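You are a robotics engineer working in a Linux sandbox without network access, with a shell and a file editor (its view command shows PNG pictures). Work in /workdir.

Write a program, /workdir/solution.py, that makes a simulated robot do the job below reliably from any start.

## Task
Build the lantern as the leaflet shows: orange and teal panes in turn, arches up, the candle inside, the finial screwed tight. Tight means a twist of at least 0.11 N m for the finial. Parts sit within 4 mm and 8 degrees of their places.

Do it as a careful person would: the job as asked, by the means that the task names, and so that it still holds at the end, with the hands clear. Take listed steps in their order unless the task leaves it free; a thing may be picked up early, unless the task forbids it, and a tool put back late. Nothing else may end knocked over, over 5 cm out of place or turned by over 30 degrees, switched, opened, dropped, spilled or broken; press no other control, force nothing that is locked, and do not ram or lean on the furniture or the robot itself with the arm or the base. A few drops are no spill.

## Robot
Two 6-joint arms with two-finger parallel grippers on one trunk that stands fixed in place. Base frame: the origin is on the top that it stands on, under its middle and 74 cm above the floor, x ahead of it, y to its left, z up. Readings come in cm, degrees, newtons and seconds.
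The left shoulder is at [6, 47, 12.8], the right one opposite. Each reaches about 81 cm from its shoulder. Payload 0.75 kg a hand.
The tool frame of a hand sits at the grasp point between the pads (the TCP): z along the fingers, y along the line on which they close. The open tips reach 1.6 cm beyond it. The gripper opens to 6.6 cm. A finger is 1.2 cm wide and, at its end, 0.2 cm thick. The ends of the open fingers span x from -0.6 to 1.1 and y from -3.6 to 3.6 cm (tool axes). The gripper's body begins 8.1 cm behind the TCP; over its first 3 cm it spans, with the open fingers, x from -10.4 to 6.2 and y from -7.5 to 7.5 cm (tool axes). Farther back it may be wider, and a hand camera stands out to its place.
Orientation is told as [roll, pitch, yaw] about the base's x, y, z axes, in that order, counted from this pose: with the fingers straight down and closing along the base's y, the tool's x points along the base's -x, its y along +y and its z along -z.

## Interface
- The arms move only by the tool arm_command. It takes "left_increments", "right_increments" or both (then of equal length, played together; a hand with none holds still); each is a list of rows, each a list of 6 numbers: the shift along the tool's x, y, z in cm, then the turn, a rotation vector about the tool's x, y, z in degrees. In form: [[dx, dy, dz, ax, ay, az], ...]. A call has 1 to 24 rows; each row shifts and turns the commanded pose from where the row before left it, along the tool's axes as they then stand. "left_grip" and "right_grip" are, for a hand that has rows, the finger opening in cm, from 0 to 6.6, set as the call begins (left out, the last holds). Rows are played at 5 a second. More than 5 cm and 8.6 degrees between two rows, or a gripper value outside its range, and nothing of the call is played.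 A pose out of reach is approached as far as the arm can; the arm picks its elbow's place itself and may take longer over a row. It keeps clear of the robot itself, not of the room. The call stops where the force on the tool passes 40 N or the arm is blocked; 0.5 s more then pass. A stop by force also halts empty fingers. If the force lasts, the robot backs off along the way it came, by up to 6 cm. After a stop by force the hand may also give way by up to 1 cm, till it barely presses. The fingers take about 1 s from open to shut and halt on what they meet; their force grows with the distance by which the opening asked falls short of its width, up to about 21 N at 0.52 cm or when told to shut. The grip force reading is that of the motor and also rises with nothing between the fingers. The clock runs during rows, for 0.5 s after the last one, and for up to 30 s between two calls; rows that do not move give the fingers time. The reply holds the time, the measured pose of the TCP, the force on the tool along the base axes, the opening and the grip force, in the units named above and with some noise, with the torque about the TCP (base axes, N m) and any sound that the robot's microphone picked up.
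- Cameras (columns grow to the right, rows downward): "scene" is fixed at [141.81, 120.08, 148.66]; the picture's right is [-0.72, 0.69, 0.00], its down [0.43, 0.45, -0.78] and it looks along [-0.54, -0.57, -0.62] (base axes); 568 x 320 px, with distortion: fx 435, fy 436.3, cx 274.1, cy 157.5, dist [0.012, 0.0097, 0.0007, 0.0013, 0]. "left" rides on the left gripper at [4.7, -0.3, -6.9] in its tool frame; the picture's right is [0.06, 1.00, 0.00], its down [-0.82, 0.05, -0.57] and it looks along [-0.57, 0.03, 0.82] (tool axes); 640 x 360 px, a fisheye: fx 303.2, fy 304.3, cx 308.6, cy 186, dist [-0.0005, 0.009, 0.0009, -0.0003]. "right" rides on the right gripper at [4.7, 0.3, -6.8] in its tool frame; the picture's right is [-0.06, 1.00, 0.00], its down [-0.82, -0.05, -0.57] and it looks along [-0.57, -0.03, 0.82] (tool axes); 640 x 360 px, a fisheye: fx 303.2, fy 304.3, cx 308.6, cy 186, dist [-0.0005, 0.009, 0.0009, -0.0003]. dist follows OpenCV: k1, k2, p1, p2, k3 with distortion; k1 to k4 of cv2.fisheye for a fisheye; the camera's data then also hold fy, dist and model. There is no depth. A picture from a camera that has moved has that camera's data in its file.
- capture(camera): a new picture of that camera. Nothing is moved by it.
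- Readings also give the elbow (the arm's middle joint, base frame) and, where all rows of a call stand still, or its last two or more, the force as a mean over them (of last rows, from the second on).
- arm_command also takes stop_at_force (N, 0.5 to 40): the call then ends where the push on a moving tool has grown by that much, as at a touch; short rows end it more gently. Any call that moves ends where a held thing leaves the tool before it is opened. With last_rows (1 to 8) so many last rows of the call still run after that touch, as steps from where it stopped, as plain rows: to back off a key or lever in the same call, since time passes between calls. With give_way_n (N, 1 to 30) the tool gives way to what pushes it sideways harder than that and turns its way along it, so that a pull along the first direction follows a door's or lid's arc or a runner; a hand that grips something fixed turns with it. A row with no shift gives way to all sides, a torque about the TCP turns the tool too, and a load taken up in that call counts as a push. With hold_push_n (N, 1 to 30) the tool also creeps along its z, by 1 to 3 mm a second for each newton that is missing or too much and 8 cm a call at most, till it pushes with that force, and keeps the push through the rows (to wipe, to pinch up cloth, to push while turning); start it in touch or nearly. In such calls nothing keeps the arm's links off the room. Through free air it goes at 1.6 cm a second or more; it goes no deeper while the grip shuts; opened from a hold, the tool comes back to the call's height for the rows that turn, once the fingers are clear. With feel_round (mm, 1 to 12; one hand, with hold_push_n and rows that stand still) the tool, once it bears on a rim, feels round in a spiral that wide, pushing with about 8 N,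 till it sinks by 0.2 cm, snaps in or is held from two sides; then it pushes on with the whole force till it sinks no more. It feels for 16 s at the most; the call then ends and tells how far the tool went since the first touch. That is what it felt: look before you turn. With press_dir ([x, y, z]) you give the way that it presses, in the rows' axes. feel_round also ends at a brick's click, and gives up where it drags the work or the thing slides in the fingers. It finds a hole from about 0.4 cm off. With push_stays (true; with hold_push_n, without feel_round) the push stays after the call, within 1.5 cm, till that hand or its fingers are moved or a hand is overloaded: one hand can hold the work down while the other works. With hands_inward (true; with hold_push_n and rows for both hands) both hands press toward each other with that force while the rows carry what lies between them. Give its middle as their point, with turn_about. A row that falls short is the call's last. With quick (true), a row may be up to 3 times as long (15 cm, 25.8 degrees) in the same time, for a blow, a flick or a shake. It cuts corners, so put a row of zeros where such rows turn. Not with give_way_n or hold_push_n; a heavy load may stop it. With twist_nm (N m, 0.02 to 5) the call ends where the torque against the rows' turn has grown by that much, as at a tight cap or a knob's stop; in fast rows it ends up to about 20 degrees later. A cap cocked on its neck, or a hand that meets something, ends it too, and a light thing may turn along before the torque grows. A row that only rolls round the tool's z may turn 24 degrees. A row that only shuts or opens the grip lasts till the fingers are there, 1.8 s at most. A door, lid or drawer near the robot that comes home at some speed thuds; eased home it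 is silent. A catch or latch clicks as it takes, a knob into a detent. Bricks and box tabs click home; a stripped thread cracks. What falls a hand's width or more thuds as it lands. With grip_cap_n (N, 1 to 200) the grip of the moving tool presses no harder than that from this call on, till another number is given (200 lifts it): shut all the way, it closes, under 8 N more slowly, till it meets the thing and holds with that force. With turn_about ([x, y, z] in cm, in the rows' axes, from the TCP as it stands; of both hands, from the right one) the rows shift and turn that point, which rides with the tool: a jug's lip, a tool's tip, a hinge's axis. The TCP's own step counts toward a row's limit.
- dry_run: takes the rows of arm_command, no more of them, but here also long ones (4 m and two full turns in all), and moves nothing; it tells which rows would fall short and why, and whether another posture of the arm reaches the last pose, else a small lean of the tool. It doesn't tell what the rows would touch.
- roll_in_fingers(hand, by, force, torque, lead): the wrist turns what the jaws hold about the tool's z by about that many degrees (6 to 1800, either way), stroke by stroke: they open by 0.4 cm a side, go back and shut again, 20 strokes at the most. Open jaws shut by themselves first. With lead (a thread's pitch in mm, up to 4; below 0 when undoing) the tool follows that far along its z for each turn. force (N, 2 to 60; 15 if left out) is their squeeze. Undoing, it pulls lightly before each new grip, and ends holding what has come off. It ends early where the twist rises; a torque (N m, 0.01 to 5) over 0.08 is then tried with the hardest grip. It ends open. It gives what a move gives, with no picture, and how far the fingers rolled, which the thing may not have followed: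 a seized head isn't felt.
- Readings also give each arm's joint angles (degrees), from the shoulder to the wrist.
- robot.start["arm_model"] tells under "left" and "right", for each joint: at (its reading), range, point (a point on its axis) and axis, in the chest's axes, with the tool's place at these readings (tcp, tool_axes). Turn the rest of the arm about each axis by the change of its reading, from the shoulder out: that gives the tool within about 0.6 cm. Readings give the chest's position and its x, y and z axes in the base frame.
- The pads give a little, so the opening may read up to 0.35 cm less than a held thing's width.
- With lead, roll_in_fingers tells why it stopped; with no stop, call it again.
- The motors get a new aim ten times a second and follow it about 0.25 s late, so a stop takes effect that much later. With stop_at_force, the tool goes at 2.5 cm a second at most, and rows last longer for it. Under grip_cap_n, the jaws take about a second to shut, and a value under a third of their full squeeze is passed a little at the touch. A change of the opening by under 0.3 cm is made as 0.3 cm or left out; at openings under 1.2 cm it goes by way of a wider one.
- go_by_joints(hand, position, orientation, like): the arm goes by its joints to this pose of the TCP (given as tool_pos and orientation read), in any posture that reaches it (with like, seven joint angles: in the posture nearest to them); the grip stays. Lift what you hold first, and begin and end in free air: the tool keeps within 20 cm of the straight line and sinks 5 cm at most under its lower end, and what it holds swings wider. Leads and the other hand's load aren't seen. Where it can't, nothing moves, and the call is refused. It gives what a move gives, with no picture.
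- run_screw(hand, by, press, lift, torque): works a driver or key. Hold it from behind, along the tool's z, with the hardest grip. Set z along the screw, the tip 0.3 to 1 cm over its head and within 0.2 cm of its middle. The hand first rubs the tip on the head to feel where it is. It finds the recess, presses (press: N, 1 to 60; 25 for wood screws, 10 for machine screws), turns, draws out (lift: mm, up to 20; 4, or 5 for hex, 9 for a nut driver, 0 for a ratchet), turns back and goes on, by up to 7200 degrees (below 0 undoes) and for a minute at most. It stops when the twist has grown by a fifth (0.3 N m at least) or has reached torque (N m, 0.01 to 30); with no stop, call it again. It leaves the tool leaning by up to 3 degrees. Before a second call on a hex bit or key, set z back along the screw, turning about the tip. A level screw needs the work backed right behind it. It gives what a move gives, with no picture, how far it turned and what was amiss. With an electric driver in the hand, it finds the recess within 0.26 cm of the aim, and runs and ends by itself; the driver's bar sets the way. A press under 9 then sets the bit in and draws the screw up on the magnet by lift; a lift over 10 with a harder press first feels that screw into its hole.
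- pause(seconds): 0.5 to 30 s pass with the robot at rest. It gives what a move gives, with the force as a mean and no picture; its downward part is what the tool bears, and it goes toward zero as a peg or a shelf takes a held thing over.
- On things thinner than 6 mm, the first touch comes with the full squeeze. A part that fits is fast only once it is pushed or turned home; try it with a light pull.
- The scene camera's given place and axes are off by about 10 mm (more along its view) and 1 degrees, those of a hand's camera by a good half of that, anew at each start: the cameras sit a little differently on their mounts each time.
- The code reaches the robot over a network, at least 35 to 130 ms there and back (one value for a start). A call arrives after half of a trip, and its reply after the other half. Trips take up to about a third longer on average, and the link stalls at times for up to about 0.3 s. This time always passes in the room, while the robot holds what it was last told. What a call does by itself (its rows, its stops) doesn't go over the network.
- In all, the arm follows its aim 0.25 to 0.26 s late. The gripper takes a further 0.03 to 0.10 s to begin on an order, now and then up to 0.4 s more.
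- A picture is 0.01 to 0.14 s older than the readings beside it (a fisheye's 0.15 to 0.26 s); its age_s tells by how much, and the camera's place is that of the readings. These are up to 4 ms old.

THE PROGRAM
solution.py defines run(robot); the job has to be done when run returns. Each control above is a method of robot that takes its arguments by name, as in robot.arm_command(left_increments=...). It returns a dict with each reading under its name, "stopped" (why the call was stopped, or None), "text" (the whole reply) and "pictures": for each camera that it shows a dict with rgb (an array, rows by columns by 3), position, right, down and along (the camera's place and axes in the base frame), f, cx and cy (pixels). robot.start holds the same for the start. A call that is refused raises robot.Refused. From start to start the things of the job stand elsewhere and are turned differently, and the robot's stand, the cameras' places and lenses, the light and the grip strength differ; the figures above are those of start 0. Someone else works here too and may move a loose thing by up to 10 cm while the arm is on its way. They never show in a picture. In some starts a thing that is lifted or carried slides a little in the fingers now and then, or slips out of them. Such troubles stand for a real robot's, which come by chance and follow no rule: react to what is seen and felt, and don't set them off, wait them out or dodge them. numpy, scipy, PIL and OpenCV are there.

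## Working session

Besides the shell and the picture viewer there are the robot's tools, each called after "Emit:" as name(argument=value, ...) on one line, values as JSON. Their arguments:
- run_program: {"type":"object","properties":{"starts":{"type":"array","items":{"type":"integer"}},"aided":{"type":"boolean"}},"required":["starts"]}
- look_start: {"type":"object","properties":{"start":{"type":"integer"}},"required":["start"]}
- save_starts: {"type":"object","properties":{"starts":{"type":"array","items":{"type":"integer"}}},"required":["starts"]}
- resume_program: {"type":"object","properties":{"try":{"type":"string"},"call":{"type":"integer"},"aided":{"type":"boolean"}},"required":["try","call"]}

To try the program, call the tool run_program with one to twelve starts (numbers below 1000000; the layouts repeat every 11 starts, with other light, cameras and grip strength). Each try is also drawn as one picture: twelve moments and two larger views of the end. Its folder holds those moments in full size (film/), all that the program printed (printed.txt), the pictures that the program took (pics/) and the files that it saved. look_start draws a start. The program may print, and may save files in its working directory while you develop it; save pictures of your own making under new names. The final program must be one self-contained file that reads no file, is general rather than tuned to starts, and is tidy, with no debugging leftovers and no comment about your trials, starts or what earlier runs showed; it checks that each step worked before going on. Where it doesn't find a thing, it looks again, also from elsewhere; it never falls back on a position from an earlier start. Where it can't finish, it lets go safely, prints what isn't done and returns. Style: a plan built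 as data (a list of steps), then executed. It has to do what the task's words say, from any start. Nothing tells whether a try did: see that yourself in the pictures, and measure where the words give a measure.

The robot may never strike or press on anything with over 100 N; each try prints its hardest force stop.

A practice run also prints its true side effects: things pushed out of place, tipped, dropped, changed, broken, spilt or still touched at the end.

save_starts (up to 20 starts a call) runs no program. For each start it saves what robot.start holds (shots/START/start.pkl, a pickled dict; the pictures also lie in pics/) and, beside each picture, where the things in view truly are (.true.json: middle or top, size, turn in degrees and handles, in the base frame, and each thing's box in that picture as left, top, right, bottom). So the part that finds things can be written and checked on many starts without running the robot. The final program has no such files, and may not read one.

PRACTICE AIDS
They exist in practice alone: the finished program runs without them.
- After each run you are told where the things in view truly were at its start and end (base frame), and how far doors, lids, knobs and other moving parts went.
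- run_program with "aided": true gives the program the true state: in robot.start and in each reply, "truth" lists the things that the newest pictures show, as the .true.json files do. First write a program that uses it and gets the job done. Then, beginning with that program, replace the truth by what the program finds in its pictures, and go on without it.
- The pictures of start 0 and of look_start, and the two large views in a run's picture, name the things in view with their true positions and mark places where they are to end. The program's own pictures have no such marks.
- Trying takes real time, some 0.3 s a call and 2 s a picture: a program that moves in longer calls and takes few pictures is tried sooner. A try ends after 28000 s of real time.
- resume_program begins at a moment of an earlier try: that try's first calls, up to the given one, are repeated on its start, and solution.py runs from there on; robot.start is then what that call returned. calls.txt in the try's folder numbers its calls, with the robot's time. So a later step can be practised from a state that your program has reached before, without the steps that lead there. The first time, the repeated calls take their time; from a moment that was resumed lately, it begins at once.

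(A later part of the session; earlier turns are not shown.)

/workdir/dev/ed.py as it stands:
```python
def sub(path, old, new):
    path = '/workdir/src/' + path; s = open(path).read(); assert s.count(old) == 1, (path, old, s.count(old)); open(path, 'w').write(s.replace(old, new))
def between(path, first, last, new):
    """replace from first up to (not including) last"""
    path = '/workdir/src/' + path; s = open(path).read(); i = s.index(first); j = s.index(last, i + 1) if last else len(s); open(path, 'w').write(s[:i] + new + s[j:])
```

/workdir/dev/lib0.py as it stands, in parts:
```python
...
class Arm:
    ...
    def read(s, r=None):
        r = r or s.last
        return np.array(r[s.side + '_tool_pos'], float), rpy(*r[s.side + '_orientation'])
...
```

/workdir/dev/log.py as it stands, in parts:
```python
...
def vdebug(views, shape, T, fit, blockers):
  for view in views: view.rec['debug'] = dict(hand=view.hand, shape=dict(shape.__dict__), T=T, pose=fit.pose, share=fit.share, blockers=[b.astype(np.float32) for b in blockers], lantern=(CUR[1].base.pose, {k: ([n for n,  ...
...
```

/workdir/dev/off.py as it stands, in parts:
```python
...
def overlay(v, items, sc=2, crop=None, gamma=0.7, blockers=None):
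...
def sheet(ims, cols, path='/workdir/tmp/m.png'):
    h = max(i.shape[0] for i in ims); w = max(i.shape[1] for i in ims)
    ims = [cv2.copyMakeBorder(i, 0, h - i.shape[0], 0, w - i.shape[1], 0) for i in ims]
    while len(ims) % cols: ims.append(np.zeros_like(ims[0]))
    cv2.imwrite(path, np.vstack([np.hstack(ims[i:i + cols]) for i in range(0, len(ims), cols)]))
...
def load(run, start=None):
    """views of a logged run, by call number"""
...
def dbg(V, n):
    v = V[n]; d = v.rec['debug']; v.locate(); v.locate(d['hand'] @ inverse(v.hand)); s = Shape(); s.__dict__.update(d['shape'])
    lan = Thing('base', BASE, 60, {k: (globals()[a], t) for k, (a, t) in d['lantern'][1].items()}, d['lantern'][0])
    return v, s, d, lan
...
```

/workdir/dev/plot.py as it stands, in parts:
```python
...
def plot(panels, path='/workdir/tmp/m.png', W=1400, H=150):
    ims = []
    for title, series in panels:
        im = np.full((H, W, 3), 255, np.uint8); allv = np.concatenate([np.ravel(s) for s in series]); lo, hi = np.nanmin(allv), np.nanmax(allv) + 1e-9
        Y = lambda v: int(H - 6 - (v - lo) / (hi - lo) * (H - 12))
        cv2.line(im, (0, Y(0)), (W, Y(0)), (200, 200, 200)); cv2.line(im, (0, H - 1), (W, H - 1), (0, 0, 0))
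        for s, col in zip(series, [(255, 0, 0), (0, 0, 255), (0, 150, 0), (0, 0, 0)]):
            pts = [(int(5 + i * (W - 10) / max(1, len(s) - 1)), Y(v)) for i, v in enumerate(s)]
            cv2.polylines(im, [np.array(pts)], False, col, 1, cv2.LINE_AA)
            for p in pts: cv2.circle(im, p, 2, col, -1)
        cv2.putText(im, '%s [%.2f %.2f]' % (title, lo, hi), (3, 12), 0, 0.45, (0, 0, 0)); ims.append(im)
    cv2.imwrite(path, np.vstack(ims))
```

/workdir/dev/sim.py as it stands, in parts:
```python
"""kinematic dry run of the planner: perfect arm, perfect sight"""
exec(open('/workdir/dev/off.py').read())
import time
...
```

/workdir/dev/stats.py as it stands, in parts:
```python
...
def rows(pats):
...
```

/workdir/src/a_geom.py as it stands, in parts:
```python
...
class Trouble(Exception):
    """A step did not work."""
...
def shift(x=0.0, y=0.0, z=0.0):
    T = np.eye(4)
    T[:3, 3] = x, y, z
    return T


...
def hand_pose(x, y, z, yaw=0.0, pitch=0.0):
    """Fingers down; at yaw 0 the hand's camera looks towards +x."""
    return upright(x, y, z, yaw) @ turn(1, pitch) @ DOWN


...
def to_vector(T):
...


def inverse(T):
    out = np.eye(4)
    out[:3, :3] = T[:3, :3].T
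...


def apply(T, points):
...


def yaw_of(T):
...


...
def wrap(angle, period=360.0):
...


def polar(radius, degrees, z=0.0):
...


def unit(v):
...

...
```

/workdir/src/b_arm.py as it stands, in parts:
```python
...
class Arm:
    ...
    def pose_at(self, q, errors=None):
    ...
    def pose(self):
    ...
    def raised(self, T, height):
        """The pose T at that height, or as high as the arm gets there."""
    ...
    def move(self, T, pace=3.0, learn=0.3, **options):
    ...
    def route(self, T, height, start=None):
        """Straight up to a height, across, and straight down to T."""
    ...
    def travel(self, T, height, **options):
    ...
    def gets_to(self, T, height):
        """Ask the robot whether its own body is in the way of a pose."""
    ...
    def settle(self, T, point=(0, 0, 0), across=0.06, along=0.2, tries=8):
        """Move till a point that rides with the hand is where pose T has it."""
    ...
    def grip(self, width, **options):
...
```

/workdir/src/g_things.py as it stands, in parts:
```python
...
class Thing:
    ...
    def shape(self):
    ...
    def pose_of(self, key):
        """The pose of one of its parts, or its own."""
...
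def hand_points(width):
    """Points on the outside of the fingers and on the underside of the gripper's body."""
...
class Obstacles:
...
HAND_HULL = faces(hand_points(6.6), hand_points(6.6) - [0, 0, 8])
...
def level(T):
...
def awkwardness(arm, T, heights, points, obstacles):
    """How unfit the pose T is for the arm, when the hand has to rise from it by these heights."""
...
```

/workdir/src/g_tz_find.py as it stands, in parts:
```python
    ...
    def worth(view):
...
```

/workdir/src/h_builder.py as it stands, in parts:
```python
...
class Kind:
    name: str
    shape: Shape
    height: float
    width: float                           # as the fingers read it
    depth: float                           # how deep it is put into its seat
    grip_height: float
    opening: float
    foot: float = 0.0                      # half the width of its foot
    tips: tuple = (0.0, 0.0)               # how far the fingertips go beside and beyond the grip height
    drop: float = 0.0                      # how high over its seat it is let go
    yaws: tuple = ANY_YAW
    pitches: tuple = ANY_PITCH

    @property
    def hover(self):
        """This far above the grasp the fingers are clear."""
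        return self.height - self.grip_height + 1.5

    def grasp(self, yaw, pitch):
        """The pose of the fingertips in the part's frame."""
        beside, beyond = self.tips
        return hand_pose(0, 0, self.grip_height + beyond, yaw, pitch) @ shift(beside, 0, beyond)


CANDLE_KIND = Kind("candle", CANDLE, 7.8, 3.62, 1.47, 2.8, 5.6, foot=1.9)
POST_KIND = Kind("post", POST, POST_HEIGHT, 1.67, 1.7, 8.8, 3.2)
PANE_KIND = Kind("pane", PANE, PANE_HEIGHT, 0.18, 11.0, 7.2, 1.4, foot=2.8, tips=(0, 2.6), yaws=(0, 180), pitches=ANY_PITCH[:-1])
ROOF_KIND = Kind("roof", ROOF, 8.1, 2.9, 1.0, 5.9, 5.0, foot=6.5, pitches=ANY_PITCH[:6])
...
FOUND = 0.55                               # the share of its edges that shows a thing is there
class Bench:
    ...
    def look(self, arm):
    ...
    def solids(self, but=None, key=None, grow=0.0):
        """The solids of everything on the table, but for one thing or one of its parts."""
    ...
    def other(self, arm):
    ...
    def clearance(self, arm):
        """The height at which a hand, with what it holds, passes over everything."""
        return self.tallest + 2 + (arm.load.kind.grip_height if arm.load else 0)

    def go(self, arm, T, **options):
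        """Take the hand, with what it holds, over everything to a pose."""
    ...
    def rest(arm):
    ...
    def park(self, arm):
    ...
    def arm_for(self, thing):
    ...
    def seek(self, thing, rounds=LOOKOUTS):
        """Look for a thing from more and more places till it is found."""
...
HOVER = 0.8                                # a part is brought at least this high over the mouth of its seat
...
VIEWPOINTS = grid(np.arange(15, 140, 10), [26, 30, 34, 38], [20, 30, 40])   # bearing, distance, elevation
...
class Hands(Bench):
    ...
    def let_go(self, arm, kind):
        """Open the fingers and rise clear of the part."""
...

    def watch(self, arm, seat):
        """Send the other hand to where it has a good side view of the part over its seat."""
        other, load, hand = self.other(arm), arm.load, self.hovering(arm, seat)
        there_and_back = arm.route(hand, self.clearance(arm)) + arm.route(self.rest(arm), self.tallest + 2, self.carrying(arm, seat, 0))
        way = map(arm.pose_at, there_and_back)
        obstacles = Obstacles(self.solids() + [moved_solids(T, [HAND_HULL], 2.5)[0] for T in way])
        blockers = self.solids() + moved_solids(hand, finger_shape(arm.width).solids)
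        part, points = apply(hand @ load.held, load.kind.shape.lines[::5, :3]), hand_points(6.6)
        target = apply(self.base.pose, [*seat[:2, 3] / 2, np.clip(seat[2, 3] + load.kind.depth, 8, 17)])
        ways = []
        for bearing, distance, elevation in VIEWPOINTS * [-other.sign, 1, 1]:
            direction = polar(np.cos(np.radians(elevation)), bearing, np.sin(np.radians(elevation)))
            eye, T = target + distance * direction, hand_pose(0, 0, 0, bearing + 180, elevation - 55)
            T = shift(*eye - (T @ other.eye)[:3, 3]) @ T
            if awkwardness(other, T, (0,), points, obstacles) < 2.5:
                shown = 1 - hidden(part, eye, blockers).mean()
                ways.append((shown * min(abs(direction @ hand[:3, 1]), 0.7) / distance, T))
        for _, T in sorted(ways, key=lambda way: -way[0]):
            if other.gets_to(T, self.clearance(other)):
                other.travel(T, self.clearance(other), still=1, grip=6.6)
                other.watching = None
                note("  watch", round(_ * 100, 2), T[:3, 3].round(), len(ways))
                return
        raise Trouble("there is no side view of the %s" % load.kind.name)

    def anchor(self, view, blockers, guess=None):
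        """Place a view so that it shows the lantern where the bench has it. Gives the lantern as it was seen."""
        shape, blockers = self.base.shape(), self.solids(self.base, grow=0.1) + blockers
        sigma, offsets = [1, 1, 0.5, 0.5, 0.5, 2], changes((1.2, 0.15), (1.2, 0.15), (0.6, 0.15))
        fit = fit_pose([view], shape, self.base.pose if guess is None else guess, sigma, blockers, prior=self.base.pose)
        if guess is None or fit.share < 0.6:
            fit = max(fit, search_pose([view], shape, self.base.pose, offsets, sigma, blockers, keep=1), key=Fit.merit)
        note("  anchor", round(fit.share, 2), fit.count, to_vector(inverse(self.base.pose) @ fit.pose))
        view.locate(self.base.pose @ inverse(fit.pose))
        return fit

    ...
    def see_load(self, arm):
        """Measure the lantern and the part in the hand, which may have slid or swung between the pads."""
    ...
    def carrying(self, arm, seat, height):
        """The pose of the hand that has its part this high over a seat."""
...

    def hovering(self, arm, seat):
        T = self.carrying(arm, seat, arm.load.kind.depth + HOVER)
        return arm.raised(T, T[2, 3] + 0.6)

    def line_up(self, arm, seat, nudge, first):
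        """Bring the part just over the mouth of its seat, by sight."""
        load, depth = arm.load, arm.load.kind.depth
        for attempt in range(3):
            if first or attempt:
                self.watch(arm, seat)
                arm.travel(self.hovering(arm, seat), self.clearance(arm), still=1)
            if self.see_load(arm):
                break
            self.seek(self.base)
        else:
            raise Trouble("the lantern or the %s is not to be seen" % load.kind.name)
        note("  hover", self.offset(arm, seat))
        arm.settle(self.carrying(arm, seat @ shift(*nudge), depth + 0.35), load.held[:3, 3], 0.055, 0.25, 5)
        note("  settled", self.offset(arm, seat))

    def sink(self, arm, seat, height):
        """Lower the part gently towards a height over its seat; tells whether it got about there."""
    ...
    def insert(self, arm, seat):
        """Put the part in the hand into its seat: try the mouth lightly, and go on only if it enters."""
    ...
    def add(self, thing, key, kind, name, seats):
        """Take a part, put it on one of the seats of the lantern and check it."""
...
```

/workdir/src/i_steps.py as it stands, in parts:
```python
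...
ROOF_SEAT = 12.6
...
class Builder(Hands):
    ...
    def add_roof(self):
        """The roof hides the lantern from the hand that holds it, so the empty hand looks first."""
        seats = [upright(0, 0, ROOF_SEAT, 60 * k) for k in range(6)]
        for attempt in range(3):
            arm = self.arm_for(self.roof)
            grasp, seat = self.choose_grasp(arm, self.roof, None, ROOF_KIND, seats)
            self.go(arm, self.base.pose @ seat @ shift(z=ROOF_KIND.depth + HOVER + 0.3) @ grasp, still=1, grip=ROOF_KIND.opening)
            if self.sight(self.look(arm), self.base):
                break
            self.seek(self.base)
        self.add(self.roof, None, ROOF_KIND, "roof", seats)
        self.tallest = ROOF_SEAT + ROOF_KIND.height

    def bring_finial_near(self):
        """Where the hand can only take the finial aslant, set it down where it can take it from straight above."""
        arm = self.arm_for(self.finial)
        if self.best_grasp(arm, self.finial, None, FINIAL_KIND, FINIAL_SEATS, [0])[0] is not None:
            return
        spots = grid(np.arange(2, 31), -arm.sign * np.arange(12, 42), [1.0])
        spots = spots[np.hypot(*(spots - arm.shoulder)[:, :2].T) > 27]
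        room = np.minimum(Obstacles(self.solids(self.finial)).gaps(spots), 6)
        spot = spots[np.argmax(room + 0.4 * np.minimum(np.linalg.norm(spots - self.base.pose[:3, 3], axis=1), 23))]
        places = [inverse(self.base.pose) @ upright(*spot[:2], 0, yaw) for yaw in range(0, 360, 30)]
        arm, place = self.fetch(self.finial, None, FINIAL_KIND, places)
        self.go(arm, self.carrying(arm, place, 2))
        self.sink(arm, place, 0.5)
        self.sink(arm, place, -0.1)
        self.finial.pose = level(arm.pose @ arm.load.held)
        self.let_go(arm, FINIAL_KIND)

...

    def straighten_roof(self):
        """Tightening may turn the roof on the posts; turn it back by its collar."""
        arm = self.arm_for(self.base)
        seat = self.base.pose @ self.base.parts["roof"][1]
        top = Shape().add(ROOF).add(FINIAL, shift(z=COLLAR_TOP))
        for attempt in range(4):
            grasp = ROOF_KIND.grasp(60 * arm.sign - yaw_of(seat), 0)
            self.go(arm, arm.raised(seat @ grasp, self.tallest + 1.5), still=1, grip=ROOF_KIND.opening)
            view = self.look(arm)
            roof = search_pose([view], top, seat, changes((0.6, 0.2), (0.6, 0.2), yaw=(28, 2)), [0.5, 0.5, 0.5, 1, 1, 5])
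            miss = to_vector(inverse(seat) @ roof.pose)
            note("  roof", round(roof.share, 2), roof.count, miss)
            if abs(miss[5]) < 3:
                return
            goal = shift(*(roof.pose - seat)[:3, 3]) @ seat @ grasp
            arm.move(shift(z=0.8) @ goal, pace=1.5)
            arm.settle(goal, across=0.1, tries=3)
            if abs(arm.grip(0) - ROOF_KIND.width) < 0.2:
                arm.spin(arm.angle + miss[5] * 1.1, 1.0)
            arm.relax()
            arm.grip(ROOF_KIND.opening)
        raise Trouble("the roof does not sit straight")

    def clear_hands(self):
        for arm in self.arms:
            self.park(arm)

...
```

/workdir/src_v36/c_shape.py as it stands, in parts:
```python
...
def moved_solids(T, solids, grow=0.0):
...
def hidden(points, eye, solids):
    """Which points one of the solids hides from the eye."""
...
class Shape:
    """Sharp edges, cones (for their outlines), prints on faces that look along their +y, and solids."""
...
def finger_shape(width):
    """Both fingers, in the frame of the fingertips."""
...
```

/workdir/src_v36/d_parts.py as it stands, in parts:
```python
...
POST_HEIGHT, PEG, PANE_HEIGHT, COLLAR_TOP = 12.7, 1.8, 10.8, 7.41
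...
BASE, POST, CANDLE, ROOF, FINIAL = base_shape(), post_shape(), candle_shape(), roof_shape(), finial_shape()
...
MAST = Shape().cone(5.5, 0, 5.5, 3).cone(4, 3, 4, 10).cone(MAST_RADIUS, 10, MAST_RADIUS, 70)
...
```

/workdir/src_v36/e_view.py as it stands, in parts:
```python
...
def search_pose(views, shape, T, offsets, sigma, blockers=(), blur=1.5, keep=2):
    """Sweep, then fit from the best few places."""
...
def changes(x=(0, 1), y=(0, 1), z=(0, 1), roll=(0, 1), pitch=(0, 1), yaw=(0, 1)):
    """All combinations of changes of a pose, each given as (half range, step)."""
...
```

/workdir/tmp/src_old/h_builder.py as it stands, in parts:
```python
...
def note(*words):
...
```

```bash
cd /workdir && cat > tmp/t1.py <<'E'
exec(open('/workdir/dev/off.py').read())
ims=[]
for run,s,n in [(39,240,637),(39,241,680),(39,245,659),(39,247,680),(39,249,702),(39,250,637)]:
    L,V=load(run,s)
    v,sh,d,lan=dbg(V,n)
    T=V.recs[n-1]['truth']; b=[t for t in T if 'base' in t['name']][0]; ro=[t for t in T if 'roof' in t['name']][0]
    roof=lan.parts.pop('roof')
    blockers=moved_solids(lan.pose@roof[1],ROOF.solids,0.3)+MAST.solids
    f=search_pose([v],lan.shape(),lan.pose,changes((.6,.15),(.6,.15),(.3,.15),yaw=(8,2)),[1,1,.5,.5,.5,5],blockers)
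    seat=f.pose@roof[1]@shift(z=-0.1)
    top=Shape().add(ROOF).add(FINIAL,shift(z=COLLAR_TOP))
    for sig in ([.4,.4,.03,.2,.2,6],[.4,.4,.3,1,1,6]):
        g=search_pose([v],top,seat,changes((.45,.15),(.45,.15),yaw=(10,2)),sig)
        print(s,'%.2f %.2f'%(f.share,g.share),'meas',(g.pose-seat)[:3,3].round(2),round(yaw_of(inverse(seat)@g.pose),1),'true',np.round(np.array(ro['centre'])-b['centre'],2)[:2],wrap(ro['yaw']-b['yaw'],60),'viewdir',unit((seat[:3,3]-v.eye))[:2].round(1))
    ims.append(overlay(v,[(lan.shape(),f.pose),(top,g.pose)],1.6,(300,340)))
sheet(ims,3)
E
python tmp/t1.py
```

```text
240 0.69 0.61 meas [-0.06  0.04  0.06] -4.2 true [0.1 0. ] -5.0 viewdir [ 0.6 -0.7]
240 0.69 0.69 meas [-0.1   0.18  0.16] -3.8 true [0.1 0. ] -5.0 viewdir [ 0.6 -0.7]
241 0.79 0.62 meas [0.06 0.07 0.09] -3.7 true [0.  0.1] -4.0 viewdir [-0.3 -0.8]
241 0.79 0.76 meas [0.18 0.44 0.26] -2.8 true [0.  0.1] -4.0 viewdir [-0.3 -0.8]
245 0.78 0.63 meas [ 0.08 -0.09  0.07] -5.8 true [0. 0.] -6.0 viewdir [-0.3  0.8]
245 0.78 0.75 meas [ 0.13 -0.29  0.25] -5.7 true [0. 0.] -6.0 viewdir [-0.3  0.8]
247 0.73 0.64 meas [-0.15 -0.19  0.09] -1.0 true [-0.2 -0.3] -1.0 viewdir [-0.4  0.8]
247 0.73 0.72 meas [-0.11 -0.36  0.2 ] -0.8 true [-0.2 -0.3] -1.0 viewdir [-0.4  0.8]
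249 0.80 0.59 meas [0.01 0.01 0.09] -5.6 true [0. 0.] -6.0 viewdir [ 0.  -0.9]
249 0.80 0.76 meas [-0.03  0.36  0.32] -5.8 true [0. 0.] -6.0 viewdir [ 0.  -0.9]
250 0.70 0.55 meas [-0.04  0.07  0.07] -5.2 true [0. 0.] -5.0 viewdir [ 0.6 -0.7]
250 0.70 0.67 meas [-0.13  0.23  0.23] -5.0 true [0. 0.] -5.0 viewdir [ 0.6 -0.7]
```

View /workdir/tmp/m.png

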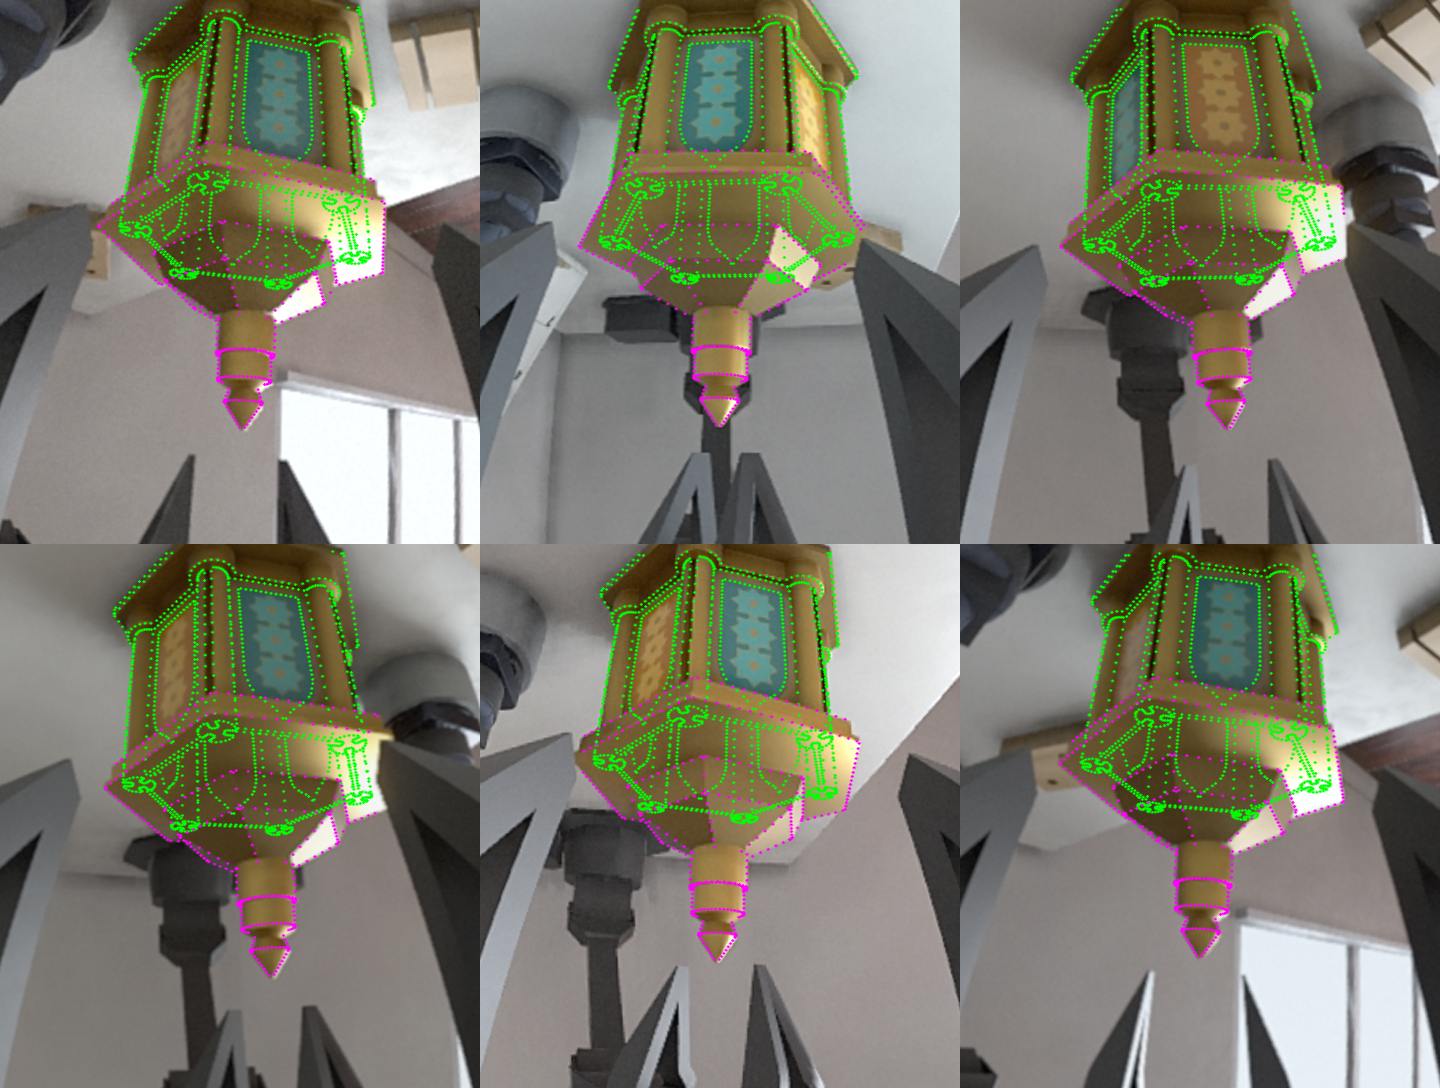

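```bash
cd /workdir
python - <<'E'
import sys; sys.path.insert(0,'dev'); sys.argv=['x']
from stats import rows
import numpy as np
for run,n,step,what,pre,v in rows(['034*','035*','036*','039*']):
    if what=='held' and (abs(v[2])>0.45 or abs(v[0])>0.4 or abs(v[4])>4): print(run,n,step,pre,v)
E
grep -n -A28 'check 0.5' runs/039_start249/notes.txt | cut -c1-130 | head -5; grep -c anchor runs/039*/notes.txt
```

```text
034_start221 339 pane [0.59, 77.0] [-0.   -0.01 -0.   -0.09 -5.4  -0.19]
034_start221 357 pane [0.74, 81.0] [ 0.03  0.01 -0.12 -0.08 -9.48  0.13]
034_start221 359 pane [0.66, 89.0] [-0.03 -0.01  0.12  0.11 10.8  -0.17]
034_start221 367 pane [0.8, 87.0] [ 0.02  0.01 -0.05 -0.16 -8.76  0.11]
034_start221 369 pane [0.86, 93.0] [-0.02 -0.01  0.07  0.1   5.04 -0.04]
034_start221 375 pane [0.81, 88.0] [ 0.01  0.    0.    0.   -5.4  -0.1 ]
036_start224 434 pane [0.64, 45.0] [-0.09  0.01  0.18 -0.09  6.64  0.25]
036_start224 454 pane [0.78, 241.0] [ 0.6   0.   -0.49  0.28  0.12 -0.23]
036_start225 145 post [0.72, 193.0] [ 0.06  0.04 -2.13 -0.63 -1.28 -0.49]
036_start225 409 pane [0.66, 59.0] [-0.    0.    0.07 -0.16 -4.02  0.27]
036_start225 470 pane [0.65, 161.0] [ 0.09  0.    0.53 -0.04  0.52  0.23]
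039_start240 324 pane [0.79, 220.0] [ 0.09 -0.02 -0.52 -0.03 -0.08 -0.02]
039_start240 477 pane [0.76, 39.0] [-0.54  0.01  0.3  -0.08  6.8   0.45]
039_start249 123 post [0.74, 231.0] [-0.08 -0.11 -3.4   0.28  6.58  6.75]
039_start249 143 post [0.84, 252.0] [0.09 0.   0.05 0.58 6.48 2.04]
039_start250 83 candle [0.52, 87.0] [ 0.03  0.    0.69  0.05  1.1  -0.02]
039_start250 87 candle [0.47, 80.0] [-0.03 -0.   -0.85  0.33  1.89  0.01]
039_start250 359 pane [0.8, 189.0] [ 0.04  0.02 -0.52 -0.21  0.52  0.11]
runs/039_start240/notes.txt:59
runs/039_start241/notes.txt:63
runs/039_start245/notes.txt:59
runs/039_start247/notes.txt:59
runs/039_start249/notes.txt:66
runs/039_start250/notes.txt:59
```

```bash
cd /workdir && awk -F'[ -]' '$1+0>=108 && $1+0<=165' runs/039_start249/notes.txt | cut -c1-120; awk -F'[ -]' '$1+0>=72 && $1+0<=95' runs/039_start250/notes.txt | cut -c1-120
```

```text
108  anchor 0.92 315 [ 0.39  0.03  0.07 -0.1  -0.04 -0.11]
108  check 0.69 118 [-0.02  0.13 -0.22  0.47  0.24 -0.01]
109-- post 1
110  grasp 3.1 -5 45
114  sight post block 0.76 489 [ 0.04 -0.15  0.09 -0.37  0.27 -0.01]
114  part 0.58 88 [-0.05 -0.06 -0.02 -0.28  0.26 -0.91]
117  width 1.72 [ 0.04 -0.08  0.05 -0.04  0.13 -0.  ]
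119  watch 1.67 [ 9. 17. 12.] 63
122  sight base 0.85 110 [-0.13  0.02 -0.02 -0.36  0.01  0.2 ]
123  anchor 0.77 331 [ 0.42 -0.05  0.01  0.2   0.05 -0.28]
123  held 0.74 231 [-0.08 -0.11 -3.4   0.28  6.58  6.75] near 0.23
123  hover [-0.   -0.7   1.68 -3.91  2.21  6.67]
128  settled [ 0.03 -0.07  1.89 -0.19  0.06 -0.32]
129  sink 1.1 [ 0.22  0.14  1.63  0.29 -0.43 -0.08] 
130  sink 1.1 [ 0.56  0.33  1.61  0.68 -1.26 -0.11] 
132  sight base 0.9 79 [ 0.04 -0.04  0.04  0.07 -0.   -0.09]
133  anchor 0.78 323 [ 0.4  -0.06  0.06  0.04  0.08 -0.1 ]
133  held 0.76 232 [-0.01  0.    0.14 -1.33  3.35  0.84] near 0.55
133  hover [-0.69 -0.63  2.5  -3.33  2.86  1.03]
138  settled [ 0.    0.    1.7  -0.07  0.15 -0.11]
139  sink 1.1 [ 0.27  0.12  1.67  0.27 -0.69  0.04] 
140  sink 1.1 [ 0.6   0.26  1.65  0.6  -1.58 -0.12] 
142  sight base 0.89 66 [-0.02  0.02 -0.02  0.08  0.07  0.03]
143  anchor 0.8 338 [ 0.41 -0.09  0.12 -0.05  0.08 -0.14]
143  held 0.84 252 [0.09 0.   0.05 0.58 6.48 2.04] near 0.44
143  hover [-1.26 -0.79  3.09 -3.65  5.51  2.2 ]
148  settled [ 0.01  0.03  1.83 -0.01  0.2  -0.05]
149  sink 1.1 [-0.03 -0.03  1.09 -0.12  0.   -0.16] 
150  sight base 0.98 45 [ 0.03  0.03 -0.03  0.04  0.08  0.34]
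151  anchor 0.78 319 [ 0.38 -0.13  0.16 -0.1  -0.03 -0.51]
151  held 0.83 237 [ 0.04 -0.01 -0.03  0.19  0.19  0.33] near 0.83
151  left [ 0.03 -0.03  1.09 -0.16  0.26 -0.17]
152  sink 0.0 [-0.    0.06  0.23 -0.01 -0.09  0.38] 
153  sight base 0.98 51 [ 0.01  0.03  0.01 -0.06 -0.09 -0.12]
154  anchor 0.81 326 [ 0.35 -0.15  0.17 -0.02  0.09 -0.43]
154  held 0.84 234 [-0.   -0.    0.01  0.05  0.4  -0.45] near 0.84
154  left [ 0.01  0.02  0.22 -0.09  0.26  0.07]
158  sight base 0.0 0 [ 0.    0.   -0.07  0.26 -0.19  0.  ]
73  sight base 0.89 125 [-0.03 -0.01 -0.07 -0.02 -0.28 -0.04]
74  anchor 0.74 229 [-0.52 -0.01 -0.05 -0.07  0.12  0.19]
74  held 0.59 101 [-0.03 -0.01 -0.02 -0.52 -0.46  0.03] near 0.59
74  hover [ 0.19  0.04  2.63  0.18 -0.13 -0.2 ]
79  settled [-0.12 -0.02  1.7  -0.15  0.09  0.04]
80  sink 0.87 [-0.03  0.02  1.14  0.25  0.15 -0.05] 
81  sink 0.87 [ 0.04 -0.04  0.53  0.17  0.01 -0.1 ] 
82  sight base 0.93 121 [ 0.01 -0.04  0.02 -0.14  0.04 -0.15]
83  anchor 0.71 201 [-0.49 -0.01  0.01 -0.19 -0.12  0.27]
83  held 0.52 87 [ 0.03  0.    0.69  0.05  1.1  -0.02] near 0.46
83  left [ 0.02 -0.08  1.2  -0.79 -0.12  0.04]
84  sink 0.0 [ 0.04 -0.11  0.73  0.2   0.06  0.09] 
85  sink 0.0 [0.01 0.1  0.71 0.81 0.08 0.19] 
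86  sight base 0.83 96 [ 0.01  0.04  0.02  0.29 -0.22  0.02]
87  anchor 0.7 195 [-0.48 -0.06  0.03 -0.56 -0.13  0.39]
87  held 0.47 80 [-0.03 -0.   -0.85  0.33  1.89  0.01] near 0.38
87  left [ 0.05 -0.04 -0.15 -1.43 -0.23  0.2 ]
91  sight base 0.94 215 [-0.03 -0.01 -0.05 -0.13  0.42  0.2 ]
92  anchor 0.72 206 [-0.47 -0.07  0.1  -0.32 -0.21 -0.08]
92  check 0.6 103 [ 0.03  0.03 -0.21  0.02 -0.22 -0.  ]
93-- post 1
95  grasp 2.1 5 225
```

```bash
cd /workdir && cp -r src src_v39 && cat dev/ed.py && python - <<'E'
import sys; sys.path.insert(0,'dev')
from ed import *
H='h_builder.py'; I='i_steps.py'
sub(H,'''    drop: float = 0.0                      # how high over its seat it is let go
''','''    drop: float = 0.0                      # how high over its seat it is let go
    slide: float = 0.0                     # the allowance for its sliding down in the fingers
''')
sub(H,'2.8, 5.6, foot=1.9)','2.8, 5.6, foot=1.9, slide=2.5)')
sub(H,'1.7, 8.8, 3.2)','1.7, 8.8, 3.2, slide=2.5)')
sub(H,'(arm.load.kind.grip_height if arm.load else 0)','(arm.load.kind.grip_height + arm.load.kind.slide if arm.load else 0)')
between(H,'    def watch(self, arm, seat):','    def anchor(self','''    def face(self, arm, target, obstacles, worth):
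        """Send an empty hand to the free place of most worth from which its camera sees a target from the side."""
        points, ways = hand_points(6.6), []
        for bearing, distance, elevation in VIEWPOINTS * [-arm.sign, 1, 1]:
            eye = target + distance * polar(np.cos(np.radians(elevation)), bearing, np.sin(np.radians(elevation)))
            T = hand_pose(0, 0, 0, bearing + 180, elevation - 55)
            T = shift(*eye - (T @ arm.eye)[:3, 3]) @ T
            if awkwardness(arm, T, (0,), points, obstacles) < 2.5:
                ways.append((worth(eye) / distance, T))
        for _, T in sorted(ways, key=lambda way: -way[0]):
            if arm.gets_to(T, self.clearance(arm)):
                arm.travel(T, self.clearance(arm), still=1, grip=6.6)
                arm.watching = None
                note("  watch", round(_ * 100, 2), T[:3, 3].round(), len(ways))
                return
        raise Trouble("there is no side view of the lantern")

    def watch(self, arm, seat):
        """Send the other hand to where it has a good side view of the part over its seat."""
        load, hand = arm.load, self.hovering(arm, seat)
        way = arm.route(hand, self.clearance(arm)) + arm.route(self.rest(arm), self.tallest + 2, self.carrying(arm, seat, 0))
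        obstacles = Obstacles(self.solids() + [moved_solids(arm.pose_at(q), [HAND_HULL], 2.5)[0] for q in way])
        blockers = self.solids() + moved_solids(hand, finger_shape(arm.width).solids)
        part = apply(hand @ load.held, load.kind.shape.lines[::5, :3])
        target = apply(self.base.pose, [*seat[:2, 3] / 2, np.clip(seat[2, 3] + load.kind.depth, 8, 17)])
        self.face(self.other(arm), target, obstacles,
                  lambda eye: (1 - hidden(part, eye, blockers).mean()) * min(abs(unit(eye - target) @ hand[:3, 1]), 0.7))

''')
E
grep -n "def anchor" -B3 src/h_builder.py
```

```text
def sub(path, old, new):
    path = '/workdir/src/' + path; s = open(path).read(); assert s.count(old) == 1, (path, old, s.count(old)); open(path, 'w').write(s.replace(old, new))
def between(path, first, last, new):
    """replace from first up to (not including) last"""
    path = '/workdir/src/' + path; s = open(path).read(); i = s.index(first); j = s.index(last, i + 1) if last else len(s); open(path, 'w').write(s[:i] + new + s[j:])
355-        self.face(self.other(arm), target, obstacles,
356-                  lambda eye: (1 - hidden(part, eye, blockers).mean()) * min(abs(unit(eye - target) @ hand[:3, 1]), 0.7))
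357-
358:    def anchor(self, view, blockers, guess=None):
```

```bash
cd /workdir && python - <<'E'
import sys; sys.path.insert(0,'dev')
from ed import *
H='h_builder.py'; I='i_steps.py'
sub(H,'''    def hovering(self, arm, seat):
        T = self.carrying(arm, seat, arm.load.kind.depth + HOVER)
        return arm.raised(T, T[2, 3] + 0.6)
''','''    def hovering(self, arm, seat, higher=0.0):
        T = self.carrying(arm, seat, arm.load.kind.depth + HOVER)
        return arm.raised(T, T[2, 3] + 0.6 + higher)
''')
sub(H,'''                arm.travel(self.hovering(arm, seat), self.clearance(arm), still=1)
''','''                arm.travel(self.hovering(arm, seat, load.kind.slide), self.clearance(arm), still=1)
                if load.kind.slide and self.see_load(arm):
                    arm.move(self.hovering(arm, seat), pace=1.2, still=1)
''')
sub(H,'''    def anchor(self, view, blockers, guess=None):''','''    def anchor(self, view, blockers, guess=None, yaw=0):''')
sub(H,'''changes((1.2, 0.15), (1.2, 0.15), (0.6, 0.15))
''','''changes((1.2, 0.15), (1.2, 0.15), (0.6, 0.15), yaw=(yaw, 3))
''')
sub(I,'''        self.sink(arm, place, 0.5)
        self.sink(arm, place, -0.1)
''','''        self.sink(arm, place, 0.7)
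        arm.move(self.carrying(arm, place, -0.1), pace=0.3, learn=0, stop_at_force=8)
''')
between(I,'    def straighten_roof(self):','    def clear_hands(self):','''    def roof_error(self):
        """Look from both sides at the roof against the rest of the lantern. Gives its pose in the frame of its seat."""
        seat, views = self.base.pose @ self.roof_seat, []
        for arm in self.arms:
            best = polar(0.94, -55 * arm.sign, 0.34)
            self.face(arm, seat[:3, 3], Obstacles(self.solids()), lambda eye: 2 - np.linalg.norm(unit(eye - seat[:3, 3]) - best))
            views.append(self.look(arm))
            if self.anchor(views[-1], [], yaw=6).share < 0.5:
                self.seek(self.base)
                raise Trouble("the lantern is not where it was")
        fit = search_pose(views, self.roof.shape(), seat, changes((0.6, 0.15), (0.6, 0.15), (0.2, 0.2), yaw=(24, 2)),
                          [0.4, 0.4, 0.3, 1, 1, 6])
        note("  roof", round(fit.share, 2), fit.count, to_vector(inverse(seat) @ fit.pose))
        vdebug(views, self.roof.shape(), seat, fit, [])
        if fit.share < 0.5:
            raise Trouble("the roof is not seen on the posts")
        self.roof.pose = seat @ level(inverse(seat) @ fit.pose)
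        return inverse(seat) @ self.roof.pose

    def shift_roof(self, move):
        """Take the roof by its collar and move it on the posts."""
        arm = self.arm_for(self.base)
        grasp = ROOF_KIND.grasp(60 * arm.sign - yaw_of(self.roof.pose), 0)
        self.go(arm, arm.raised(self.roof.pose @ grasp, self.tallest + 1.5), still=1, grip=ROOF_KIND.opening)
        fit = search_pose([self.look(arm)], self.roof.shape(), self.roof.pose, changes((1, 0.15), (1, 0.15), yaw=(8, 2)),
                          [0.5, 0.5, 0.3, 0.7, 0.7, 5])
        note("  top", round(fit.share, 2), fit.count, to_vector(inverse(self.roof.pose) @ fit.pose))
        if fit.share > FOUND:
            arm.move(shift(z=0.8) @ fit.pose @ grasp, pace=1.5)
            arm.settle(fit.pose @ grasp, across=0.07, tries=4)
            if abs(arm.grip(0) - ROOF_KIND.width) < 0.2:
                miss = arm.settle(shift(z=0.1) @ fit.pose @ move @ grasp, across=0.06, along=0.3, tries=4)
                note("  shifted", miss)
            self.let_go(arm, ROOF_KIND)
        self.park(arm)

    def straighten_roof(self):
        """Tightening may turn or shift the roof on the posts; set it back."""
        if "roof" in self.base.parts:
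            self.roof.pose, self.roof.parts = self.base.pose_of("roof"), {"finial": (FINIAL, shift(z=COLLAR_TOP))}
            del self.base.parts["roof"], self.base.parts["finial"]
        for tries_left in (3, 2, 1, 0):
            error = self.roof_error()
            if np.hypot(*error[:2, 3]) < 0.2 + 0.1 * (not tries_left) and abs(yaw_of(error)) < 3 + 3 * (not tries_left):
                return
            self.shift_roof(inverse(error))
        raise Trouble("the roof does not sit straight")

''')
sub(I,'''        self.tallest = ROOF_SEAT + ROOF_KIND.height
''','''        self.roof_seat, self.tallest = self.base.parts["roof"][1], ROOF_SEAT + ROOF_KIND.height
''')
E
sed -i 's/self.base.pose @ self.roof_seat, \[\]/self.base.pose @ shift(z=ROOF_SEAT), []/' src/i_steps.py
python - <<'E'
import sys; sys.path.insert(0,'/workdir/dev')
from ed import *
I='i_steps.py'
sub(I,'''        self.roof_seat, self.tallest = self.base.parts["roof"][1], ROOF_SEAT + ROOF_KIND.height
''','''        self.tallest = ROOF_SEAT + ROOF_KIND.height
''')
E
cat dev/sim.py | head -60
```

```text
"""kinematic dry run of the planner: perfect arm, perfect sight"""
exec(open('/workdir/dev/off.py').read())
import time
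LAY={}; V=len(sys.argv)>2
for st in range(110,121):
    L=pickle.load(open('/workdir/runs/028_start%d/log.pkl'%st,'rb')); tr={}
    for t in L['start']['truth']+[t for r in L['views'] for t in r['truth'] or []]: tr[t['name'], round(t['centre'][0]), round(t['centre'][1])] = t
    tr=list(tr.values()); g=lambda n:[t for t in tr if n in t['name']]; P=lambda n:upright(*np.mean([t['centre'][:2] for t in g(n)],0),0,g(n)[0]['yaw'])
    LAY[st%11]=dict(start=L['start'],base=P('lantern base'),candle=P('candle'),finial=P('finial'),roof=P('roof'),block=P('lantern post'),rack=P(' pane'))
class Sim(Builder):
    def look(s,arm): arm.hand=arm.pose; return arm
    def sight(s,*a,**k): return True
    def see_part(s,v,thing,key,kind): s.kind=kind; s.ex=(thing,key); return thing.pose_of(key)
    def see_load(s,*a): return True
    def side_view(s,arm): return arm
    def check(s,*a): return True
    def screw(s,*a): return True
    def straighten_roof(s): pass
    def locate(s,*a): return True
def play(self,aims,grip=None,**o):
    b=self.b
    if grip is not None: self.width=grip if grip else (b.kind.width if b.kind else self.width-1.5)
    obs=Obstacles(b.solids(*b.ex) if b.ex[1] in b.ex[0].parts or b.ex[1] is None else b.solids()); hp=hand_points(self.width); other=b.arms[self is b.arms[0]]
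    for aim in aims:
        for q in np.linspace(self.q,aim,3)[1:]:
            P=self.pose_at(q); b.gap=min(b.gap,obs.gaps(apply(P,hp)).min()) if b.kind else b.gap; b.lean[self.sign>0]=max(b.lean[self.sign>0],self.lean(q))
            if V and b.kind and obs.gaps(apply(P,hp)).min()<-0.25: print('   hand',b.step,P[:3,3].round(1),apply(P,hp)[obs.gaps(apply(P,hp)).argmin()].round(1),obs.gaps(apply(P,hp)).min().round(1))
            if V and self.load and np.linalg.norm((P-self.pose)[:2,3])>0.3:
                pts=apply(P@self.load.held,self.load.kind.shape.lines[::3,:3]); g=obs.gaps(pts)
                if g.min()<0.3: print('   load',b.step,P[:3,3].round(1),pts[g.argmin()].round(1),g.min().round(1))
            if self.load and np.linalg.norm((P-self.pose)[:2,3])>0.3: b.lgap=min(b.lgap,obs.gaps(apply(P@self.load.held,self.load.kind.shape.lines[::3,:3])).min())
            g=Obstacles(moved_solids(other.pose,[HAND_HULL])).gaps(apply(P,hp)).min(); b.agap=min(b.agap,g)
            if V and g<2.5: print('   arms',b.step,self.side,self.load is not None,P[:3,3].round(1),other.pose[:3,3].round(1),g.round(1))
        self.q=self.aim=aim.copy()
    self.reply={'stopped':None}; return True
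Arm.play=play; Arm.gets_to=lambda *a: True
def simulate(k,lay,verbose=False):
    global note
    out=[]; note=lambda *a:out.append(a)
    b=Sim(FakeRobot(lay['start'])); b.kind=None; b.ex=(Thing('',MAST,0),None); b.lean=[0,0]; b.agap=99; b.gap=b.lgap=9
    for n in ('base','candle','finial','roof','block','rack'): getattr(b,n).pose=lay[n].copy()
    for a in b.arms: a.b=b
    b.colours={i:'orange' if r<3 else 'teal' for r,i in enumerate(sorted(range(6),key=lambda i:abs(b.rack.pose_of(i)[1,3])))}
    for a in sorted(b.arms,key=lambda a:-abs(a.pose[1,3])): b.park(a)
    for a in b.arms:
        for l in LOOKOUTS: b.look_round(a,l)
    line='%s survey lean %.1f'%(k,max(b.lean))
    for a in b.arms: a.room=MOST_ROOM if -a.sign*lay['start']['pictures']['scene']['position'][1]>70 else 10 if (a is b.arm_for(b.rack))!=(k==7) else 13.5
    line+=' room%s'%[a.room for a in b.arms]; t0=time.time()
    for name,f,args in PLAN[1:]:
        b.gap=b.lgap=9; out.clear(); b.step=name
        try: getattr(b,f.__name__)(*args)
        except Trouble as e: import traceback; line+=' TROUBLE %s %s'%(name,[(f.name,f.lineno) for f in traceback.extract_tb(e.__traceback__)][2:]); break
        G=[o for o in out if o[0]=='  grasp']
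        if name=='set the base': line+=' base%s'%np.r_[b.base.pose[:2,3],wrap(yaw_of(b.base.pose)-yaw_of(lay['base']))].round(1)
        elif G: line+=' %s%s:%.0f/p%d'%(name.split()[-1][0] if name[:3]=='the' else name[0],'*'*(len(G)-1),G[-1][1],G[-1][2])+('!h%.1f'%b.gap if b.gap<0.25 else '')+('!l%.1f'%b.lgap if b.lgap<0.3 else '')+''.join('<%.1f>'%o[1] for o in out if o[0]=='  watch')
    print(line,'lean',np.round(b.lean,1),'arms %.0f'%b.agap,'%.0fs'%(time.time()-t0),flush=True)
if __name__=='__main__':
    for k in eval(sys.argv[1]): simulate(k,LAY[k])
```

```bash
cd /workdir && (timeout 560 python dev/sim.py "[0,1,2,3,4,5]" v > tmp/s1.txt 2>&1 & timeout 560 python dev/sim.py "[6,7,8,9,10]" v > tmp/s2.txt 2>&1; wait); cat tmp/s1.txt tmp/s2.txt | grep -v '^   ' | cut -c1-420; cat tmp/s1.txt tmp/s2.txt | grep '^   ' | awk '{print $1,$2,$3}' | sort | uniq -c
```

```text
0 survey lean 9.5 room[10, 13.5] base[17.2  0.7 -0. ] c:0/p0<1.9> p:2/p5<1.4> p:1/p-5<1.8> p:1/p5<1.4> p:0/p0<1.7> p:0/p0<1.8> p:0/p0<1.6> o:4/p-5!l0.1<2.4> o:7/p-10<2.0> o:3/p0!l0.0<2.4> t:3/p0<2.0> t:7/p10!l0.0<2.2> t:0/p0<2.5> r*:0/p5<2.2> f*:0/p0<1.4> lean [10.2 13.8] arms 3 31s
1 survey lean 9.5 room[10, 13.5] base[16.8  1.8 -0. ] c:0/p0!l0.0<1.8> p:3/p5!l-0.0<1.9> p:1/p-5<1.4> p:0/p5<1.5> p:0/p0!h-0.4<1.3> p:0/p0<1.6> p:0/p0<1.7> o:3/p0!l0.1<2.5> o:3/p0!l0.0<2.1> o:4/p-5!l0.0<2.1> t:3/p0<2.4> t:7/p-5!l0.0<2.1> t:0/p0!l0.1<2.4> r*:0/p0<2.2> f*:1/p0<1.4> lean [ 9.7 13.8] arms 3 29s
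2 survey lean 9.5 room[23.0, 13.5] base[17.4  1.  14.9] c:0/p0<1.7> p:2/p5<1.9> p:0/p-5<1.8> p:1/p5<1.6> p:0/p0<1.5> p:0/p0<1.8> p:0/p0<1.8> o:7/p-10!l0.1<2.4> o:6/p-10<2.0> o:3/p0!l0.0<2.4> t:3/p0<2.0> t:7/p-10!l0.0<2.1> t:0/p0<2.5> r*:0/p0<2.2> f*:1/p0<1.8> lean [21.9 13.8] arms 3 37s
3 survey lean 9.5 room[13.5, 23.0] base[17.1 -1.5 -0. ] c:0/p0<1.7> p:2/p5<1.8> p:0/p-5<1.7> p:1/p5<1.5> p:0/p5<1.6> p:4/p15!l0.3<1.2> p:4/p15<2.1> o:4/p-5!l0.1<2.4> o:8/p10!l0.0<2.2> o:3/p0<2.1> t:3/p0!l0.0<2.1> t:4/p-5!l0.0<2.0> t:1/p0!l0.1<2.4> r*:0/p0<2.6> f*:1/p0<1.8> lean [13.1 18.1] arms 4 37s
4 survey lean 9.5 room[13.5, 23.0] base[16.9 -1.6  0. ] c:0/p0<2.0> p:2/p5<1.8> p:1/p-5!h0.2!l0.1<1.7> p:1/p5<1.8> p:1/p5!h0.2<1.5> p:4/p15<1.3> p:6/p20<1.3> o:7/p-10!h0.1!l0.1<2.5> o:5/p-5!l-0.0<2.2> o:3/p0<2.1> t:3/p0<2.1> t:7/p5<2.0> t:1/p0!l0.1<2.4> r*:0/p0<2.5> f*:1/p0<1.8> lean [13.  19.8] arms 3 42s
5 survey lean 9.5 room[13.5, 23.0] base[17.2 -1.5 11.9] c:0/p0<2.0> p:2/p5<1.8> p:1/p-5!h0.2<1.7> p:2/p10<1.9> p:2/p10<1.5> p:8/p20<2.4> p:10/p25!l0.0<1.3> o:4/p0!l0.1<2.5> o:5/p-5!l-0.0<2.1> o:3/p0<2.1> t:3/p0<2.4> t:7/p-10!l0.0<2.1> t:0/p0!l0.1<2.4> r*:0/p0<2.6> f*:1/p0<1.8> lean [13.8 20. ] arms 3 24s
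6 survey lean 9.5 room[10, 13.5] base[17.1 -0.6 23.9] c:1/p5<1.8> p:1/p0<1.2> p:0/p0<1.6> p:1/p5<1.6> p:0/p0<1.8> p:0/p0<1.8> p:1/p5<1.6> o:8/p-5!h0.1!l0.1<2.5> o:9/p-15!l-0.0<2.0> o:3/p0!l0.0<2.4> t:3/p0<2.1> t:11/p15!l-0.1<2.1> t:4/p15!l0.1<2.4> r*:1/p5<2.6> f*:0/p0!h0.1<1.5> lean [ 9.5 13.8] arms 4 35s
7 survey lean 9.5 room[13.5, 10] base[16.8  1.8  0. ] c:2/p5<1.7> p:3/p-5<1.6> p:1/p-5<1.3> p:1/p5<1.5> p:1/p5!h-0.0<1.3> p:0/p0<1.6> p:1/p5<1.6> o:3/p0!l0.1<2.4> o:6/p-5!l0.0<2.0> o:3/p0!l0.1<2.4> t:3/p0!l0.0<2.1> t:4/p-5!l0.0<2.1> t:0/p0<2.4> r*:0/p5<2.1> f*:1/p0<1.6> lean [13.   9.5] arms 3 31s
8 survey lean 9.5 room[10, 13.5] base[17.2  1.5 -0. ] c:0/p0<1.8> p:3/p5<1.9> p:0/p-5<1.5> p:1/p5!l0.3<1.6> p:0/p0<1.8> p:0/p0<1.6> p:0/p0<1.4> o:3/p0<2.4> o:5/p-5!l-0.0<2.0> o:3/p0!l0.0<2.4> t:3/p0<2.1> t:7/p-10!l0.0<2.1> t:1/p5<2.5> r*:2/p10<2.2> f*:1/p0<1.4> lean [ 9.8 13.8] arms 3 35s
9 survey lean 9.5 room[10, 13.5] base[17.1  1.3  0. ] c:0/p0<2.0> p:2/p5<1.8> p:2/p0<1.6> p:0/p0<1.4> p:2/p10<1.5> p:2/p10<1.1> p:0/p0<1.6> o:14/p-15!h-0.1!l0.1<2.4> o:4/p-5<2.1> o:3/p0!l0.0<2.3> t:3/p0<2.1> t:8/p-10!l0.0<2.1> t:0/p0<2.5> r*:0/p0<2.2> f*:1/p0<1.5> lean [10.2 13.8] arms 3 31s
10 survey lean 9.5 room[10, 13.5] base[ 17.5   1.5 -24. ] c:0/p0<2.0> p:2/p-5<1.3> p:1/p-5<1.4> p:0/p5<1.5> p:0/p0<1.4> p:0/p0<1.6> p:0/p5<1.4> o:12/p10!h0.0!l0.1<2.5> o:3/p0<2.1> o:5/p-5!l0.0<2.1> t:3/p0<2.4> t:6/p-10<2.0> t:0/p0!l0.0<2.4> r*:0/p0<2.2> f*:1/p0<1.4> lean [10.1 13.8] arms 3 38s
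      2 hand post 4
     50 load orange pane
      3 load post 1
      3 load post 2
      3 load post 3
      2 load post 5
      3 load post 6
     37 load teal pane
      1 load the candle
```

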